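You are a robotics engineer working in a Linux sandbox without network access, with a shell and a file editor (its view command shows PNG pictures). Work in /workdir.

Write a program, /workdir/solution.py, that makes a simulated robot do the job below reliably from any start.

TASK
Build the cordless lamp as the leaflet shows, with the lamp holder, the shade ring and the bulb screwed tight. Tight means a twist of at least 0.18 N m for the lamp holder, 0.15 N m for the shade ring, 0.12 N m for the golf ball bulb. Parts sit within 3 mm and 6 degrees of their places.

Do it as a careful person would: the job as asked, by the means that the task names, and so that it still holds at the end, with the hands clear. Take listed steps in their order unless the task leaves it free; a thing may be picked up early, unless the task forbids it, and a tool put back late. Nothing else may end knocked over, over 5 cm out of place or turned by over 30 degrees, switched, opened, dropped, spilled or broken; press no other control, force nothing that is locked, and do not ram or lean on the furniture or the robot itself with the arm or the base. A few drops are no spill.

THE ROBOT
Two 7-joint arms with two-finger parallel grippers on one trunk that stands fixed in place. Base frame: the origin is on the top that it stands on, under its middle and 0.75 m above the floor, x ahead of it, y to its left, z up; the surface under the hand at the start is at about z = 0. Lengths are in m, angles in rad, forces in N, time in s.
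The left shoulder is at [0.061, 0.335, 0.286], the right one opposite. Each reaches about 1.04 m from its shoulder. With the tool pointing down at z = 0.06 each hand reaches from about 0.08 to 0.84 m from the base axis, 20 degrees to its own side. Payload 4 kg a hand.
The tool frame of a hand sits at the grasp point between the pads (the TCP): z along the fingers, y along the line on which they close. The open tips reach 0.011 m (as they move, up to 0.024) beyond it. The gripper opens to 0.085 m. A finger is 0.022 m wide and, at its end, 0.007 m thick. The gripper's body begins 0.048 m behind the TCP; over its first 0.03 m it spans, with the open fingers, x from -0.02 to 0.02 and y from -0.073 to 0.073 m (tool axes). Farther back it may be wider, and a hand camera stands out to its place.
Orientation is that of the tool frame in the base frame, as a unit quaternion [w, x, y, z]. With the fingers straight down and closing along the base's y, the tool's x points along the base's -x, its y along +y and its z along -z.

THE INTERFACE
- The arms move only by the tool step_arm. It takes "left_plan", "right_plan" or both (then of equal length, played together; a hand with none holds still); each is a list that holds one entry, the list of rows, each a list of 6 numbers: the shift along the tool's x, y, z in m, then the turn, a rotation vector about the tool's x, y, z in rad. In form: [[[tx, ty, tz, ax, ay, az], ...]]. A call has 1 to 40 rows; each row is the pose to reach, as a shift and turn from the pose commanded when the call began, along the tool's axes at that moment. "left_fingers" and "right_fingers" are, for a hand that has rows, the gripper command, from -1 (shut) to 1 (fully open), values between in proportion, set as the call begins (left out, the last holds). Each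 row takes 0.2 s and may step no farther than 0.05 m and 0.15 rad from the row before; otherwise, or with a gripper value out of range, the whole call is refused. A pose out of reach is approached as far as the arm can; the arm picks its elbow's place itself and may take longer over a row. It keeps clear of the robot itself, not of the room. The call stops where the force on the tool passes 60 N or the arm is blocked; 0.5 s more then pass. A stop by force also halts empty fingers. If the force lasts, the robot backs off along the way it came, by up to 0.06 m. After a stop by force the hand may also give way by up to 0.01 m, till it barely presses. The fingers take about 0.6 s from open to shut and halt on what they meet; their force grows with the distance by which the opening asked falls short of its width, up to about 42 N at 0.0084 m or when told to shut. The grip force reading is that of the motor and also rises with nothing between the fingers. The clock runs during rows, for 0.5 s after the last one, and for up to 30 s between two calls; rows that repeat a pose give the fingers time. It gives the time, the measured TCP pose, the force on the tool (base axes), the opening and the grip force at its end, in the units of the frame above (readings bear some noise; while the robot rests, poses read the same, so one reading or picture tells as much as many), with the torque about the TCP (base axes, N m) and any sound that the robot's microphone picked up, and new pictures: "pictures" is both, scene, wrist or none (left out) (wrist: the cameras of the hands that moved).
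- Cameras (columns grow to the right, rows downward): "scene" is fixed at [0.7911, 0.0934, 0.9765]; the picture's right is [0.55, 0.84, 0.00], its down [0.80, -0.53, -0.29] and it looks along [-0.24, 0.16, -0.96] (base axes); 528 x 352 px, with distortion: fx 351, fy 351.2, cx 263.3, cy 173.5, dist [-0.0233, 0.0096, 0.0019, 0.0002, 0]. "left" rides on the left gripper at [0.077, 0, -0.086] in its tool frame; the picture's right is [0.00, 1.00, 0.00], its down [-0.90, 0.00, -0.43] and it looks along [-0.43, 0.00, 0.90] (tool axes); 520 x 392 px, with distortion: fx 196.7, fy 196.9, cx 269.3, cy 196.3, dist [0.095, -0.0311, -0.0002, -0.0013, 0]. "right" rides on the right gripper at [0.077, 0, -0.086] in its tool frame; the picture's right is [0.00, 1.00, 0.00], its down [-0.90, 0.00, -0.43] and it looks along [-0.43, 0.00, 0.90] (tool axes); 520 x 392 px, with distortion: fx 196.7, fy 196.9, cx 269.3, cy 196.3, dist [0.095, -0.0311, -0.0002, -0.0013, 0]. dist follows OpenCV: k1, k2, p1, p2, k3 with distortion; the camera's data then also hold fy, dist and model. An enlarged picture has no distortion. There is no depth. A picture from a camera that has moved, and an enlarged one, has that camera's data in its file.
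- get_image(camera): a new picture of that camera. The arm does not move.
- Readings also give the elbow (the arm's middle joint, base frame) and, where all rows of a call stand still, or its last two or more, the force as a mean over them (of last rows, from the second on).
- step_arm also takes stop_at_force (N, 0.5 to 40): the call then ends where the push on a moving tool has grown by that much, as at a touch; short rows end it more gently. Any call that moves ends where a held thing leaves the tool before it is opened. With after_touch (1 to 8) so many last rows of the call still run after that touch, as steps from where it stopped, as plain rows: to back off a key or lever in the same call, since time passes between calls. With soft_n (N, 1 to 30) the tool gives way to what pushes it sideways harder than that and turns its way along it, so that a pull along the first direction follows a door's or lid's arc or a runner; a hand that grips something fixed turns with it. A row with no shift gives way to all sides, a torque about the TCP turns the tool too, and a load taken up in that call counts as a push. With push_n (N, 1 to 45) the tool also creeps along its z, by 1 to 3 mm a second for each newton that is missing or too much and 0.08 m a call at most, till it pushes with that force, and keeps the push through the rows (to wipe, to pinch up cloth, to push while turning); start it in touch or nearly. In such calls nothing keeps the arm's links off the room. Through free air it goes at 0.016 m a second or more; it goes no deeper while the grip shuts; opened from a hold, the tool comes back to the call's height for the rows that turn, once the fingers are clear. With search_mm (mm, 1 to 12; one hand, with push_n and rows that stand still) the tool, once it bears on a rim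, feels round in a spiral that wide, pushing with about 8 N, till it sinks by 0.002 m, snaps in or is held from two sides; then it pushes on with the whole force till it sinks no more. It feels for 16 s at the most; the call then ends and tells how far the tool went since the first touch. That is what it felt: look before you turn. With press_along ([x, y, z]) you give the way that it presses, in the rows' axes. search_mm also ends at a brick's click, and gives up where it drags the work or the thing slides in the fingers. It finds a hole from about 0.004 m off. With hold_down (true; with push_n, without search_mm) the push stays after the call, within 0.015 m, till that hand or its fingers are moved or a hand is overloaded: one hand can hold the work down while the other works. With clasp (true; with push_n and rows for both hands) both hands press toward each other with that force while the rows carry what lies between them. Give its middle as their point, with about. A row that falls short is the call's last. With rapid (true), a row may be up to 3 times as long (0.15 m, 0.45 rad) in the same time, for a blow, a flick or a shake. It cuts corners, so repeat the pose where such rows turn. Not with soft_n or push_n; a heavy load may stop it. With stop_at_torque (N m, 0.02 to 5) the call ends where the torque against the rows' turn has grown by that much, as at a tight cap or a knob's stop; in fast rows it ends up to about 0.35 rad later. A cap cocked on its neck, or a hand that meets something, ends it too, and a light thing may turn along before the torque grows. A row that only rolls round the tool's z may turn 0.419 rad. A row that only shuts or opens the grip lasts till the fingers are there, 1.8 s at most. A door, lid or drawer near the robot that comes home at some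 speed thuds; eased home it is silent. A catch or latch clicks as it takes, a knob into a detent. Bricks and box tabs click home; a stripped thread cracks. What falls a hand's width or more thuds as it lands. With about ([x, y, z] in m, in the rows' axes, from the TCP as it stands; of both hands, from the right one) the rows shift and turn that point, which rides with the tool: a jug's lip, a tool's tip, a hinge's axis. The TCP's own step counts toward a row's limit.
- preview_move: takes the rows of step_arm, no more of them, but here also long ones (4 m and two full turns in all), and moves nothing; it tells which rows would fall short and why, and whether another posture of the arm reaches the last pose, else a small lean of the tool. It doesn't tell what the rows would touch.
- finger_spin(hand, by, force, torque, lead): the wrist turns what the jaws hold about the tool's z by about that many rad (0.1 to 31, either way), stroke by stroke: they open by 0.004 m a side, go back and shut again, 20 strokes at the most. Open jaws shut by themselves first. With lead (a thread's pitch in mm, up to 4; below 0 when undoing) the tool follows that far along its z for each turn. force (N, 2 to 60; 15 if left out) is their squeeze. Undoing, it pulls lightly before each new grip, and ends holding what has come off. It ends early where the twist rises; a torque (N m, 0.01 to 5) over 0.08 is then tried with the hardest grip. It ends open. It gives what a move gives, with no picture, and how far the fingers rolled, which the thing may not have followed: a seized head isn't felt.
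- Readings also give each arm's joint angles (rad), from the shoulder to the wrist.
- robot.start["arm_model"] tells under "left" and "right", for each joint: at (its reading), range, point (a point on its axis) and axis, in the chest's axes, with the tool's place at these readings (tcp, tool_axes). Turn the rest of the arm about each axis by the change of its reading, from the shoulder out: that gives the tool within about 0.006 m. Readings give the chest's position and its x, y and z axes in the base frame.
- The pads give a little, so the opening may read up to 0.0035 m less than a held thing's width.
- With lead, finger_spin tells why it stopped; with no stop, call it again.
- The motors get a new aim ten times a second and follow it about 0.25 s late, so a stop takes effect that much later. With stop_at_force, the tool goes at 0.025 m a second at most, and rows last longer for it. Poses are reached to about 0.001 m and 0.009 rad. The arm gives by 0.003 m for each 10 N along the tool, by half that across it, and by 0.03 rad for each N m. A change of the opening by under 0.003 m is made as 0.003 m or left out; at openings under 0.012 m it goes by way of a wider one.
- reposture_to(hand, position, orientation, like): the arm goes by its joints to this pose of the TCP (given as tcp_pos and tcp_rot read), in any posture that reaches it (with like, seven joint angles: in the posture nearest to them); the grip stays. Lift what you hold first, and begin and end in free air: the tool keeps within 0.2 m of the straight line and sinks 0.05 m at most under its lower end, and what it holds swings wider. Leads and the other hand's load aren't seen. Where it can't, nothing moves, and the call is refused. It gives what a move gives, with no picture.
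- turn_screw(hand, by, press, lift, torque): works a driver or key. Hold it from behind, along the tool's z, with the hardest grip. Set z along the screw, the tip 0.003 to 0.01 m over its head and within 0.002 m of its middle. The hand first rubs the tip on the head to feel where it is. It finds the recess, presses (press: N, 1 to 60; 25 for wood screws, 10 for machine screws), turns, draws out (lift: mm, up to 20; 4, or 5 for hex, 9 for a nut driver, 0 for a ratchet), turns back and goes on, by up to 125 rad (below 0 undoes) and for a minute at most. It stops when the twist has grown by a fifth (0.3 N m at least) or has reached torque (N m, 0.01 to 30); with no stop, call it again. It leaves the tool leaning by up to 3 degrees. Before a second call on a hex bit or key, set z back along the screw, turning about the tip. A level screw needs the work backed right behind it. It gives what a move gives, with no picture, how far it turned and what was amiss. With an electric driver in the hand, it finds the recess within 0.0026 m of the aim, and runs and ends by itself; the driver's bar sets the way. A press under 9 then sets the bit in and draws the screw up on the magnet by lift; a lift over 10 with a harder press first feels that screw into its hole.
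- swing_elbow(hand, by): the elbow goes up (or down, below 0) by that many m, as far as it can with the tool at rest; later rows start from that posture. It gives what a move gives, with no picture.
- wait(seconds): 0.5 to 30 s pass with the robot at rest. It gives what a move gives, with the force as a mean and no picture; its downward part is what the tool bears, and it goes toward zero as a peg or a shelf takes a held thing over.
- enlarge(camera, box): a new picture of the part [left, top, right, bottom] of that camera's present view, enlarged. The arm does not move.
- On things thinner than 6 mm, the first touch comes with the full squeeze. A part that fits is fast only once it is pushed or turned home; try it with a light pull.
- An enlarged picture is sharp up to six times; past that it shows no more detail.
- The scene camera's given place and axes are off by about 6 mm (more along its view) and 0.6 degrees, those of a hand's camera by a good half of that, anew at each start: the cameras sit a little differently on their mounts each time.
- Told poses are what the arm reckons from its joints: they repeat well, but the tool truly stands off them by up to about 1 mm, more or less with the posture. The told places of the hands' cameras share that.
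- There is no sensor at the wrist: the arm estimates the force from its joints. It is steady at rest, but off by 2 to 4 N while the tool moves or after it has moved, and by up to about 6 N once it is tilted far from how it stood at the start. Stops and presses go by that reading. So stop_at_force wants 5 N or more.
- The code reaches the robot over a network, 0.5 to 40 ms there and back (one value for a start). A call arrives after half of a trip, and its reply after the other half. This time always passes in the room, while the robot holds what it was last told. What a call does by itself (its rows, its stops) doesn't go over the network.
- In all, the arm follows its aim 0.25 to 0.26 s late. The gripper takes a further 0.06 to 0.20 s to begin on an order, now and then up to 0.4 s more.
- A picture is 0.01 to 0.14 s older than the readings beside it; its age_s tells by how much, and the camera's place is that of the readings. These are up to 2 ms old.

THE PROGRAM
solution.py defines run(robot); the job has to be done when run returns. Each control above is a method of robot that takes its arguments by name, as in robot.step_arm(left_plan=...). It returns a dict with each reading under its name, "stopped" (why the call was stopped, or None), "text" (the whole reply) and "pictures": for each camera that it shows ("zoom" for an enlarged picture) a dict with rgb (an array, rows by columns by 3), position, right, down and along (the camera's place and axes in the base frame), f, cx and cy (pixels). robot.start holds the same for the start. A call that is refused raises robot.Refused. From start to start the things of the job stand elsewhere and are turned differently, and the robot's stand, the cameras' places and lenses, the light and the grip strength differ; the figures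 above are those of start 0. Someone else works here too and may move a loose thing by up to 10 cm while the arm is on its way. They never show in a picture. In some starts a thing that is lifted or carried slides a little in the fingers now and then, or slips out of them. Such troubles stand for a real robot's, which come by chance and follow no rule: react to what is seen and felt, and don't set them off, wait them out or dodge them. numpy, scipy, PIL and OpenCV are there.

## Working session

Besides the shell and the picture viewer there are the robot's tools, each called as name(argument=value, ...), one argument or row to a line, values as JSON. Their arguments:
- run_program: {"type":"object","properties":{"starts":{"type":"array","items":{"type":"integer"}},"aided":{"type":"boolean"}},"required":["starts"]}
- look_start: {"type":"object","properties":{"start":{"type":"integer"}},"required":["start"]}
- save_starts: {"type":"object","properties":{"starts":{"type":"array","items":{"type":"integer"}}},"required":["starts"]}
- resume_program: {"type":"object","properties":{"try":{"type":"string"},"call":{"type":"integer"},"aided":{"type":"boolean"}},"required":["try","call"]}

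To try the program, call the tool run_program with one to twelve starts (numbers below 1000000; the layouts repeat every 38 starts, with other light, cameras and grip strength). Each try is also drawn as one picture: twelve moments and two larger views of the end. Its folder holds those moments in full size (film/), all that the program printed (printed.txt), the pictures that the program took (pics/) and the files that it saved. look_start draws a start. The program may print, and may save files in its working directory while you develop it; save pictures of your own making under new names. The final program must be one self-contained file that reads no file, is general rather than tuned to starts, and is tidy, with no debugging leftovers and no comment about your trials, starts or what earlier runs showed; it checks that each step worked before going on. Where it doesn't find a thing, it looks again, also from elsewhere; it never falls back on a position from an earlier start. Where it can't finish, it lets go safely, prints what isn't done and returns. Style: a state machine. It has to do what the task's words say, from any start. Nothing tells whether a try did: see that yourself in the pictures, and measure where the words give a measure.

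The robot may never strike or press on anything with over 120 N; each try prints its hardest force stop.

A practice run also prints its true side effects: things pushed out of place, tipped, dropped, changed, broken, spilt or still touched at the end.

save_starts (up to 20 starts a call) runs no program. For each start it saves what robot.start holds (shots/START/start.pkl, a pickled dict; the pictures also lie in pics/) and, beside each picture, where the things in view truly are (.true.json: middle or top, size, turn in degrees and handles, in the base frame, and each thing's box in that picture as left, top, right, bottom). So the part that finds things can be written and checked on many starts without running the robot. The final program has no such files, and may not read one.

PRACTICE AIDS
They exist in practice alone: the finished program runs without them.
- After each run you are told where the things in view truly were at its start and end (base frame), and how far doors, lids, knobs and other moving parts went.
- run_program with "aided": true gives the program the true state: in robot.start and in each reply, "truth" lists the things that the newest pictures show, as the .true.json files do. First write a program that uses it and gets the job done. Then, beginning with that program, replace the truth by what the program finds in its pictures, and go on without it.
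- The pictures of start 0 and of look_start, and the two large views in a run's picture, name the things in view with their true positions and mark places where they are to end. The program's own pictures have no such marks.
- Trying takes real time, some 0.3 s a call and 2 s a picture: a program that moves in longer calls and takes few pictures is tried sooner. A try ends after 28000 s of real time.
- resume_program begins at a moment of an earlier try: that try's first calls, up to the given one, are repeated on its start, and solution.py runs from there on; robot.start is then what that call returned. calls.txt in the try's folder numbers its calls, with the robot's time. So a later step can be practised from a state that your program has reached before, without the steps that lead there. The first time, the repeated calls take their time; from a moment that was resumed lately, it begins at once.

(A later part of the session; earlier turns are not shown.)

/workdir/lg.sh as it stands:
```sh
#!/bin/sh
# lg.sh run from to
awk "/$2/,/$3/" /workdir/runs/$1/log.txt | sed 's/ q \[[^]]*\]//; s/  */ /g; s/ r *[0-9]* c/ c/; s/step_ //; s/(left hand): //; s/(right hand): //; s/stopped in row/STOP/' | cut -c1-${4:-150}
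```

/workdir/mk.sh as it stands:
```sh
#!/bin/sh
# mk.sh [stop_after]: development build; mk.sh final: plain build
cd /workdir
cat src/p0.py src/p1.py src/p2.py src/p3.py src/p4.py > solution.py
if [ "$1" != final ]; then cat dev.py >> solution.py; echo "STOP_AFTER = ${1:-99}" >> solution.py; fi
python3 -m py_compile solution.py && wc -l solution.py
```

```bash
cd /workdir; for s in 50 41 48 49 51; do echo == $s; ./lg.sh 026_start$s 'STATE find bulb' 'STATE regrip' 150 | grep -E "STATE (grasp|set_)|saw bulb|grasp (merit|none)|fit bulb|TRAVEL" | uniq -f3 | cut -d']' -f2- | head -22; done
```

```text
== 50
 saw bulb 0.79 at [ 715.6 -171.7 20.7] err [ 0.6 0.3 -1.3] tilt 93.9/90
 STATE grasp bulb 10
 grasp none
 grasp merit 1.57 head -132 tilt -15 open 66 p [ 714.2 -174.5 34.6]
 fit bulb 0.55 moved [-1.2 -0.1 0.1] at [ 714.4 -171.8 23.3] err [-0.6 0.2 1.3] tilt 90.8/90
 fit bulb 0.58 moved [ 0.2 0.5 -0.6] at [ 714.6 -171.8 57.5] err [0.6 0.2 0.5] tilt 91.0/91
 STATE set_down bulb 10
 grasp merit 2.70 head 0 tilt 0 open 51 p [ 556. -150. 36.4]
 saw bulb 0.72 at [ 550.9 -149.5 21.2] err [ 0.9 0.5 -0.8] tilt 89.6/90
 STATE grasp bulb 10
 grasp merit 2.68 head -1 tilt 0 open 51 p [ 556.7 -149.5 36.4]
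 fit bulb 0.73 moved [-0.4 -0.1 0.1] at [ 550.4 -149.5 22.6] err [0.4 0.5 0.6] tilt 89.0/90
 fit bulb 0.75 moved [0. 0.6 0.2] at [ 550.5 -148.8 57.6] err [0.5 0.2 0.6] tilt 89.3/90
== 41
 saw bulb 0.77 at [386.3 552.3 20.7] err [ 1.3 0.3 -1.3] tilt 94.3/90
 STATE grasp bulb 10
 grasp none
 grasp merit 1.40 head -53 tilt -15 open 66 p [389.7 549.8 38.5]
 fit bulb 0.38 moved [-0.5 -0.1 0. ] at [385.7 552.2 23.3] err [0.7 0.2 1.3] tilt 97.8/90
 saw bulb 0.7 at [386.1 552.5 21. ] err [ 1.1 0.5 -1. ] tilt 90.1/90
 STATE grasp bulb 10
 grasp none
 grasp merit 1.58 head 125 tilt 15 open 66 p [387.7 550.2 33.9]
 fit bulb 0.44 moved [-0.3 -0.1 0. ] at [385.7 552.6 22.5] err [0.7 0.6 0.5] tilt 91.2/90
 fit bulb 0.38 moved [ 0. -0.5 -0.1] at [386.4 552.9 57.4] err [0.4 0.9 0.4] tilt 92.2/90
 STATE set_down bulb 10
 grasp merit 2.54 head 0 tilt 0 open 51 p [436. 450. 36.4]
 saw bulb 0.81 at [429.9 438.9 20.9] err [ 0.9 -0.1 -2.1] tilt 92.6/90
 STATE grasp bulb 10
 grasp merit 2.47 head 6 tilt -3 open 51 p [436.5 439.4 36.6]
 fit bulb 0.01 moved [ 8.4 -4.1 -0. ] at [438.3 434.6 23. ] err [-6.7 70.6 -0. ] tilt 92.8/90
 saw bulb 0.79 at [446. 363.1 20.7] err [ 1. -0.9 -2.3] tilt 90.5/90
 saw bulb 0.76 at [446. 363.4 21.1] err [ 1. -0.6 -1.9] tilt 89.8/90
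 STATE grasp bulb 10
 grasp merit 2.02 head 1 tilt 0 open 51 p [451.7 367. 35.9]
 fit bulb 0.69 moved [-0.6 0.1 0.1] at [445.2 363.5 22.6] err [ 0.2 -0.5 -0.4] tilt 89.2/90
== 48
 saw bulb 0.85 at [ 891.2 -260. 21. ] err [ 2.2 0. -2. ] tilt 98.9/90
 STATE grasp bulb 10
 grasp none
 grasp merit -0.67 head 27 tilt 34 open 51 p [ 884.9 -258.1 37.1]
 fit bulb 0.59 moved [-1.3 0.3 0. ] at [ 888.9 -259.8 24. ] err [-0.1 0.2 1. ] tilt 93.2/90
 fit bulb 0.53 moved [-0.7 -0.5 -1.3] at [ 888.1 -259.9 58.2] err [0.1 0.1 1.2] tilt 84.4/90
 STATE set_down bulb 10
 grasp merit 2.67 head 90 tilt 0 open 51 p [ 630. -224. 36.4]
 saw bulb 0.79 at [ 626.3 -229.4 20.3] err [ 0.3 0.6 -1.7] tilt 93.4/90
 STATE grasp bulb 10
 grasp merit 2.43 head 86 tilt -3 open 51 p [ 630.1 -222.7 36.1]
 fit bulb 0.08 moved [-10.3 -8.4 0. ] at [ 615.8 -237.6 23.1] err [-19.2 49.4 0.1] tilt 93.0/90
 saw bulb 0.75 at [ 635.1 -286.4 20.7] err [ 0.1 0.6 -2.3] tilt 94.4/90
 saw bulb 0.78 at [ 635.1 -285.9 20.5] err [ 0.1 1.1 -2.5] tilt 92.1/90
 STATE grasp bulb 10
 grasp merit 2.30 head 132 tilt -2 open 51 p [ 633.7 -278.5 36.1]
 fit bulb 0.7 moved [-0.4 -0.8 0.1] at [ 634.9 -286.5 23. ] err [-0.1 0.5 -0. ] tilt 89.5/90
 fit bulb 0.65 moved [-0.3 -0.7 -0.1] at [ 634.9 -286.5 58.2] err [-0.1 0.5 0.2] tilt 89.8/90
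== 49
 saw bulb 0.75 at [393.7 523.8 21. ] err [-0.3 0.8 -2. ] tilt 90.4/90
 STATE grasp bulb 10
 grasp none
 grasp merit 1.20 head 0 tilt -0 open 66 p [393.7 523.9 38.4]
 fit bulb 0.51 moved [-0.4 -0.7 0.1] at [393.3 523.1 22.7] err [-0.7 0.1 -0.3] tilt 89.3/90
 fit bulb 0.43 moved [0.6 1. 0.4] at [393.2 524.7 58.3] err [-0.8 0.7 1.3] tilt 89.4/88
 STATE set_down bulb 10
 grasp merit 2.33 head 0 tilt 0 open 51 p [396. 450. 36.4]
 saw bulb 0.79 at [390. 449.8 21.2] err [-0. 0.8 -1.8] tilt 96.0/90
 STATE grasp bulb 10
 grasp merit 2.20 head 8 tilt -6 open 51 p [397.1 451. 36.7]
 fit bulb 0.74 moved [ 0.6 -0.1 -0. ] at [390.4 449.9 23.5] err [0.4 0.9 0.5] tilt 88.2/90
 fit bulb 0.68 moved [ 0.1 0.5 -0.7] at [389.7 449.4 58.1] err [0.7 0.4 0.1] tilt 88.9/90
== 51
 saw bulb 0.7 at [374.5 640.2 21.5] err [ 1.5 0.2 -1.5] tilt 84.6/93
 STATE grasp bulb 10
 grasp none
 grasp merit 0.91 head 57 tilt 0 open 66 p [373.2 641. 38.2]
 fit bulb 0.61 moved [-0.7 -0.6 0.2] at [373.7 639.6 22.6] err [ 0.7 -0.4 -0.4] tilt 85.5/93
 fit bulb 0.59 moved [ 0.3 -0.7 -0.4] at [374.4 638.2 57.4] err [ 0.4 -0.8 -0.6] tilt 86.4/93
 STATE set_down bulb 10
 grasp merit 2.52 head 0 tilt 0 open 51 p [396. 530. 36.4]
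 saw bulb 0.78 at [390.1 533.9 21. ] err [ 1.1 -0.1 -2. ] tilt 93.7/90
 STATE grasp bulb 10
 grasp merit 2.43 head -3 tilt -4 open 51 p [396.8 533.7 36.6]
 fit bulb 0.75 moved [-0.2 -0.2 0. ] at [389.7 533.8 23.2] err [ 0.7 -0.2 0.2] tilt 87.5/90
 fit bulb 0.66 moved [-0.1 0.5 -0.4] at [389.8 534.3 57.6] err [0.8 0.3 0.6] tilt 88.6/90
```

```bash
cd /workdir; grep -c "STATE set_down" runs/02[123]*/log.txt | grep -v ":0" | cut -c6-; echo; ./lg.sh 026_start45 'STATE grasp foot' 'STATE check foot' 140 | grep -v "saw [^f]" | cut -d' ' -f3- | head -70
```

```text
021_start0/log.txt:3
021_start10/log.txt:1
021_start12/log.txt:1
021_start4/log.txt:1
021_start6/log.txt:1
021_start7/log.txt:2
021_start9/log.txt:5
022_start10/log.txt:1
022_start13/log.txt:1
022_start17/log.txt:1
022_start21/log.txt:2
022_start3/log.txt:1
022_start4/log.txt:1
023_start11/log.txt:1

c51] STATE grasp foot collar 0
c51] grasp merit 3.19 head 73 tilt 50 open 56 p [ 369.3 -517.2 30. ]
c52] 26 {} p [ 370.2 -518.3 84.7] F [-2.2 0.9 0.2] Mz -0.13 w 85.0 0.1 
c53] 2 {'fingers': 0.318} p [ 370.1 -518.3 84.7] F [-2.5 0.8 0.4] Mz -0.14 w 56.6 0.1 
c54] fit foot collar 0.82 moved [ 0.7 -1.6 0.3] at [ 373.1 -509.2 14.5] err [ 0.1 -0.2 0.5] tilt 0.0/0
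c55] 1 {} p [ 371. -518.5 85.6] F [-3.6 1.4 1.3] Mz -0.34 w 56.6 0.2 
c56] 9 {'t_force': 7} p [ 370.9 -518.4 40.5] F [-1.9 1.1 2.2] Mz -0.12 w 56.2 0.0 
c57] 4 {'t_force': 7} p [ 370.7 -518.4 30.3] F [-3.2 1.5 1.5] Mz -0.26 w 56.2 0.0 
c58] 4 {'fingers': -0.294} p [ 370.8 -518.4 30.5] F [-2.9 1.1 2.2] Mz -0.25 w 40.2 25.3 
c59] 6 {} p [ 370.5 -518.7 65.2] F [-3. 0.9 -1. ] Mz -0.23 w 40.2 25.9 
c60] fit foot collar 0.85 moved [0.5 0.1 0.7] at [ 373.1 -509.6 49.7] err [ 0.1 -0.6 0.7] tilt 0.4/0
c60] held True (array([-12.4, -0. , 22.9]), array([ 0.764, -0.005, -0.645]))
c60] STATE align foot collar 0
c61] 14 {} p [ 371.2 -518.6 183.4] F [-4.4 0.7 -1.6] Mz -0.55 w 30.4 0.1 STOP 4 the held thing left the tool; the commanded pose is 
c61] TRAVEL FAILED [ 414.1 -392.3 272.3]
c61] STATE recover foot collar 0
c62] 3 {'fingers': 0.129} p [ 371.2 -518.4 183.4] F [-2.4 0.5 -1.2] Mz -0.3 w 48.4 0.1 
c63] 4 {} p [ 370.5 -519.1 223.5] F [-4.4 1.5 -1.1] Mz -0.62 w 48.4 0.0 
c64] 25 {} p [ 318.4 -477.2 385.1] F [-1. 1.5 -0.9] Mz -0.24 w 48.0 0.1 
c65] 1 {'fingers': 1.0} p [ 318.4 -477.2 385.1] F [-1. 1.6 -0.8] Mz -0.25 w 85.0 0.0 
c67] STATE find foot collar 0
c67] STATE survey foot collar 0
c68] 8 {} p [ 277.7 -393.3 383.7] F [-0.7 -0.5 1.3] Mz -0.14 w 85.0 0.1 
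c69] 1 {'fingers': 1.0} p [ 277.8 -393.4 383.7] F [-0.6 -0.5 1.5] Mz -0.14 w 85.0 0.0 
c70] saw foot collar 0.81 at [ 372.7 -509.6 12.1] err [-0.3 0.4 -1.9] tilt 0.3/0
c71] STATE find foot collar 0
c72] 10 {} p [ 324.7 -521.4 385.1] F [-1. 0.4 -0.2] Mz -0.03 w 85.0 0.1 
c73] 1 {'fingers': 1.0} p [ 324.7 -521.4 385.2] F [-0.8 0.3 -0.1] Mz -0.03 w 85.0 0.0 
c74] saw foot collar 0.84 at [ 372.8 -509. 12.7] err [-0.2 1. -1.3] tilt 0.1/0
c75] STATE grasp foot collar 0
c75] grasp merit 3.19 head -140 tilt 50 open 56 p [ 380.6 -502.5 29.8]
c76] 26 {} p [ 381.8 -502.2 84.7] F [2.3 1.9 2.2] Mz 0.02 w 85.0 0.1 
c77] 2 {'fingers': 0.318} p [ 381.8 -502.2 84.7] F [2.1 1.9 2.2] Mz 0.02 w 56.6 0.2 
c78] fit foot collar 0.85 moved [-0.7 0.3 0. ] at [ 372.1 -508.8 14.1] err [-0.9 1.2 0.1] tilt 0.0/0
c79] 1 {} p [ 380. -502.1 84.7] F [ 0.6 0.9 -0.2] Mz -0.05 w 56.2 0.0 
c80] 9 {'t_force': 7} p [ 379.7 -502.3 39.8] F [-2.2 3.2 2.3] Mz 0.56 w 56.2 0.0 
c81] 4 {'t_force': 7} p [ 380. -502.3 29.8] F [-0.5 2.3 -1.1] Mz 0.16 w 56.2 0.0 
c82] 4 {'fingers': -0.294} p [ 379.9 -502.4 29.8] F [-0.5 2.6 -0.8] Mz 0.14 w 39.8 25.3 
c83] 6 {} p [ 379.9 -502.2 65.1] F [0.3 1.9 0. ] Mz -0.09 w 39.8 25.4 
c84] fit foot collar 0.83 moved [-0. -0.3 0.1] at [ 372.1 -509.1 49.6] err [-0.9 0.9 0.6] tilt 0.4/0
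c84] held True (array([-12.1, 0. , 23.4]), array([ 0.769, -0.007, -0.639]))
c84] STATE align foot collar 0
c85] 29 {} p [ 390.1 -417.5 153.1] F [-1.4 -0.9 -3. ] Mz -0.29 w 39.8 24.5 
c86] 26 {} p [ 423.1 -386.7 272.4] F [-2.1 1.6 -0.5] Mz -0.1 w 39.8 24.6 
c87] swing 0 {'by': 0.3} p [ 423.7 -386.3 271.6] F [-3.5 -0.3 0.7] Mz -0.34 w 39.8 24.9 right hand out of reach, approached as far a
c88] fit rod tip 0.81 moved [ 1.2 -0.6 0. ] at [ 384.3 -320.7 223. ] err [ 0.3 0.3 109. ] tilt 0.0/0
c89] 8 {} p [ 387.3 -330.9 267. ] F [-2.9 -0.4 -0.1] Mz -0.29 w 39.8 24.7 
c90] fit foot collar 0.91 moved [-0.3 0.6 -0.4] at [ 383.4 -320.7 251.3] err [0.4 0.3 0.3] tilt 2.2/2
c90] held True (array([-11.5, -0. , 23.1]), array([ 0.791, -0.007, -0.612]))
c91] 3 {} p [ 388.1 -330.7 259.6] F [-1.3 -0.4 -1.4] Mz -0.19 w 39.8 25.0 
c91] STATE lower foot collar 0
c92] 1 {} p [ 388.3 -330.8 255.8] F [-3.6 1.9 1.4] Mz -0.12 w 39.8 24.5 
c93] 8 {'t_force': 7} p [ 388.3 -331.5 244.1] F [-2.7 1.4 1.3] Mz -0.2 w 39.8 25.5 
c94] 40 {'t_force': 7} p [ 388.5 -330.6 47.5] F [-3.4 -1.6 1. ] Mz -0.09 w 39.8 24.8 
c95] 7 {'t_force': 7} p [ 388.6 -330.8 45.4] F [-1.9 2. 2.4] Mz 0.04 w 39.8 24.3 STOP 6 the force on the tool changed by as much as 
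c96] 3 {'fingers': 0.129} p [ 388.6 -330.7 45.4] F [-1.6 2.5 2. ] Mz 0.07 w 48.8 0.1 
c97] 4 {} p [ 388.4 -330.1 85.5] F [-2.1 1.8 -0.5] Mz -0.22 w 48.8 0.2 
c97] STATE check foot collar 0
```

```bash
cd /workdir; ./lg.sh 026_start108 'STATE grasp small' 'STATE check small' 125 | cut -d' ' -f3- | head -60
```

```text
c185] STATE grasp small ball 5
c185] grasp merit 4.41 head -114 tilt 50 open 56 p [572. 126.4 30.6]
c186] 23 {} p [572.7 128. 84.7] F [ 1.2 -0.6 0.6] Mz 0.02 w 84.7 0.0 
c187] 2 {'fingers': 0.318} p [572.7 128. 84.8] F [ 1.2 -0.6 0.7] Mz 0.03 w 56.1 0.0 
c188] fit small ball 0.87 moved [ 0.2 0.6 -0.1] at [568.2 117.7 21.9] err [-0.8 0.7 -0.1] tilt 0.1/0
c189] 1 {} p [573.3 126.8 85.9] F [-0.7 -1.1 -0.7] Mz 0.2 w 56.1 0.1 
c190] 9 {'t_force': 7} p [572.3 125.8 40.5] F [-0.8 -0.2 0.6] Mz 0.36 w 56.1 0.0 
c191] 4 {'t_force': 7} p [573.3 126.6 31.2] F [-0.3 0.5 1. ] Mz 0.41 w 56.1 0.1 
c192] 4 {'fingers': -0.294} p [572.9 126.4 31.1] F [0.5 2.3 0.1] Mz 0.29 w 39.4 36.7 
c193] 6 {} p [572.9 126.9 65.6] F [-1.5 -0.5 -0.2] Mz 0.18 w 39.4 37.0 
c194] fit small ball 0.87 moved [ 0.8 -0.1 -0.2] at [568.9 118.1 56.2] err [-0.1 0.1 -0.8] tilt 0.1/0
c194] held True (array([-14.3, -0. , 24.6]), array([ 0.767, 0.002, -0.642]))
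c194] STATE align small ball 5
c195] 16 {} p [485.1 343.3 274.5] F [-1.5 0.9 -0.5] Mz 0.51 w 39.1 36.8 
c196] fit rod tip 0.7 moved [0. 2. 0.] at [500.8 268.6 223. ] err [ -0.2 1.6 109. ] tilt 0.0/0
c197] 8 {} p [499.7 278.2 270.2] F [-1.7 -0.2 -0.1] Mz 0.35 w 39.1 36.8 
c198] fit small ball 0.58 moved [-0.2 1.1 0.6] at [501.2 269.8 260.7] err [-0.8 -0.2 -0.3] tilt 1.9/5
c198] held True (array([-15.2, -0.6, 24.4]), array([ 0.76 , 0.033, -0.649]))
c199] 3 {} p [499.3 277. 263.7] F [-0.2 1.5 -0.8] Mz 0.17 w 39.1 37.0 
c199] STATE lower small ball 5
c200] 1 {} p [499.2 277.3 259.3] F [-1.3 -0.1 0.1] Mz 0.32 w 39.1 36.4 
c201] 8 {'t_force': 7} p [498.9 276.6 247.8] F [-1.7 -2.8 0.8] Mz 0.27 w 39.1 36.3 
c202] 12 {'t_force': 7} p [499.4 276.6 222.2] F [ 1.9 -3.8 -1.1] Mz -0.04 w 39.1 36.5 STOP 7 the force on the tool ch
c203] 7 {'t_force': 7} p [499.4 276.2 214.1] F [ 2.1 -1.9 -1.2] Mz 0.06 w 39.1 36.8 STOP 4 the force on the tool chan
c204] 6 {'t_force': 7} p [499.4 276.3 214.6] F [ 2.2 -1.4 0.3] Mz -0.01 w 39.1 36.5 STOP 2 the force on the tool chan
c205] 6 {'t_force': 7} p [499.6 276.6 210.4] F [ 0.8 -2.6 -1.6] Mz 0.22 w 39.1 36.5 STOP 3 the force on the tool chan
c206] 30 {'t_force': 7} p [499.6 276.6 209.6] F [ 0.8 -3.5 -3.2] Mz 0.32 w 39.1 36.1 STOP 5 the force on the tool cha
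c207] 7 {} p [498.6 278.2 271.4] F [ 0.5 0.4 -0.1] Mz -0.09 w 39.1 36.2 
c207] STATE align small ball 5
c208] 40 {} p [482.7 191.9 276. ] F [-0.3 0.4 1.5] Mz -0.27 w 39.1 36.0 
c209] 3 {} p [482.6 191.7 275.9] F [-0.3 0.2 1.3] Mz -0.24 w 39.1 36.5 
c210] swing 0 {'by': 0.3} p [482.4 191.7 275.6] F [ 1.4 0.9 -0.8] Mz 0.03 w 39.1 36.7 left hand out of reach, approac
c211] fit rod tip 0.61 moved [ 0.1 -2. 0. ] at [500.9 266.6 223. ] err [ -0.1 -1.4 109. ] tilt 0.0/0
c212] 8 {} p [496.8 259.5 271. ] F [1.2 0.3 0.8] Mz 0.02 w 39.1 36.5 
c213] fit small ball 0.64 moved [-0.1 -0.1 0.6] at [500.8 266.8 261. ] err [-0.2 -0.2 -1. ] tilt 2.7/3
c213] held True (array([-15.4, -1.3, 25. ]), array([ 0.749, 0.079, -0.657]))
c214] 3 {} p [496.1 259.6 263.6] F [0.6 0.5 0.3] Mz 0.13 w 39.1 36.1 
c215] fit small ball 0.66 moved [-0.2 -0.1 1.2] at [500.7 266.8 253.7] err [-0.3 -0.2 -1.3] tilt 0.5/1
c215] held True (array([-15.5, -1.5, 25.1]), array([ 0.747, 0.085, -0.659]))
c216] 2 {} p [495.9 259.7 264.5] F [0.4 1.3 0.9] Mz -0.05 w 39.1 36.6 
c216] STATE lower small ball 5
c217] 1 {} p [496.3 259.5 261. ] F [-0.2 0.6 1.8] Mz 0.08 w 39.1 36.8 
c218] 8 {'t_force': 7} p [496.1 259.6 248.4] F [ 1.1 -0.4 0.7] Mz 0.26 w 39.1 36.8 
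c219] 12 {'t_force': 7} p [497. 259.7 189. ] F [ 2.1 0. -0.6] Mz 0.23 w 39.1 36.5 
c220] 7 {'t_force': 7} p [496.8 259.7 182.7] F [ 0.9 -0.1 1.5] Mz 0.16 w 39.1 36.4 
c221] 3 {'fingers': 0.129} p [496.8 259.7 182.7] F [ 1. -0.2 1.3] Mz 0.17 w 48.3 0.0 
c222] 4 {} p [495.9 258.9 222.7] F [1.2 0.3 1.2] Mz -0.08 w 48.3 0.0 
c222] STATE check small ball 5
```

```bash
cd /workdir; python3 tw.py 026 | cut -c1-100; cp -r src old/src_026; ./mk.sh final
```

```text
start108
   holder base 6 lder 62 | 5 0.01 0.07 0.15 0.29 0.32 0.43 0.43 @26.38
   e ring base 23 lder 69 ring 10 shade -4 | -0.05 -0.08 0.07 0.04 0.15 0.19 0.35 @19.60
   l bulb base 24 lder 71 ring 10 bulb 0 shade -6 | 0.00 -0.06 -0.01 0.18 0.17 0.30 0.22 @16.21
start41
   holder base 8 lder 48 |  -0.05 0.02 0.07 0.12 0.29 0.44 0.50 @26.13
   e ring base 10 lder 52 ring 8 shade 1 |  0.05 -0.12 0.21 0.16 0.05 0.31 0.37 @19.35
   l bulb base 8 lder 52 ring 9 bulb 1 shade 0 |  -0.02 0.06 0.01 0.21 0.19 0.24 0.17 @16.21
start42
   holder base 15 lder 46 | 8 0.17 0.29 0.20 0.36 0.37 0.37 0.37 @26.88
   e ring base 0 lder 49 ring 8 shade -1 | .09 -0.18 -0.03 -0.15 0.14 0.30 0.19 @19.35
   l bulb base 17 lder 56 ring 8 bulb 0 shade -8 | 0.09 -0.05 0.13 -0.06 0.16 0.25 0.49 @16.21
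start45
   holder base 21 lder 47 | 1 0.07 0.11 0.15 0.28 0.42 0.46 0.46 @26.38
   e ring base 5 lder 52 ring 9 shade -2 | 7 0.15 0.09 0.13 0.01 0.00 0.27 0.33 @19.35
   l bulb base 13 lder 53 ring 8 bulb 0 shade -3 |  0.00 0.02 0.05 -0.06 0.21 0.22 0.39 @16.21
start48
   holder base 12 lder 47 | 4 0.02 0.06 0.14 0.28 0.40 0.46 0.35 @26.38
   e ring base 3 lder 53 ring 8 shade -1 | 0.01 -0.03 -0.01 0.07 0.23 0.29 0.25 @19.60
   l bulb base 21 lder 54 ring 9 bulb 0 shade -2 | -0.03 -0.03 0.02 0.06 0.18 0.29 0.34 @16.21
start49
   holder base 30 lder 52 | 2 0.14 0.18 0.33 0.14 0.43 0.50 0.41 @26.63
   e ring base 14 lder 55 ring 9 shade 0 |  0.04 -0.09 0.01 0.00 0.14 0.27 0.34 @19.35
   l bulb base 25 lder 56 ring 9 bulb 0 shade -1 |  0.07 -0.09 0.10 0.05 0.36 0.29 0.34 @16.21
start50
   holder base 10 lder 50 |  -0.13 0.08 0.13 0.29 0.33 0.45 0.43 @26.38
   e ring base 0 lder 53 ring 9 shade 1 | .05 -0.19 -0.15 -0.28 0.12 0.29 0.37 @19.35
   l bulb base 17 lder 55 ring 8 bulb -1 shade 0 | -0.04 0.09 -0.09 0.31 0.18 0.17 0.29 @16.21
start51
   holder base 6 lder 47 | 8 0.18 0.19 0.29 0.41 0.26 0.44 0.33 @26.88
   e ring base 0 lder 48 ring 9 shade 2 |  -0.07 0.07 0.07 0.21 0.16 0.21 0.25 @20.10
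   l bulb base 12 lder 52 ring 9 bulb 0 shade -2 |  -0.08 0.02 0.01 0.11 0.29 0.38 0.25 @16.21
start52
   holder base 12 lder 43 | 6 0.22 0.32 0.40 0.24 0.29 0.24 0.36 @26.88
   e ring base 0 lder 46 ring 7 shade 3 | 0 0.17 0.17 0.20 0.17 0.18 0.19 0.25 @20.60
   l bulb base 9 lder 51 ring 7 bulb 0 shade -2 | 1 0.05 0.08 0.04 0.16 0.31 0.27 0.19 @16.21
start53
   holder base 7 lder 48 | -0.06 -0.14 0.09 0.17 0.34 0.42 0.44 @26.13
   e ring base 0 lder 55 ring 9 shade -4 | 0.08 -0.02 -0.01 0.03 0.22 0.34 0.31 @19.60
   l bulb base 8 lder 56 ring 9 bulb -1 shade -5 |  0.04 -0.08 0.09 0.06 0.20 0.20 0.33 @16.21
start57
   holder base 28 lder 46 | 5 0.30 0.29 0.36 0.41 0.34 0.41 0.44 @26.88
   e ring base 0 lder 50 ring 8 shade 1 |  0.16 0.05 -0.03 0.16 0.07 0.34 0.27 @19.35
   l bulb base 1 lder 51 ring 8 bulb 0 shade 0 | 0.19 -0.01 -0.02 0.31 0.11 0.23 0.28 @16.21
start74
   holder base 37 lder 48 |  -0.09 0.31 0.41 0.36 0.39 0.39 0.27 @26.88
   e ring base 16 lder 53 ring 9 shade 0 |  -0.14 0.15 0.07 0.09 0.13 0.32 0.37 @19.60
   l bulb base 15 lder 54 ring 9 bulb 0 shade -1 | 0.08 -0.01 -0.02 0.10 0.10 0.46 0.37 @16.21
1796 solution.py
```

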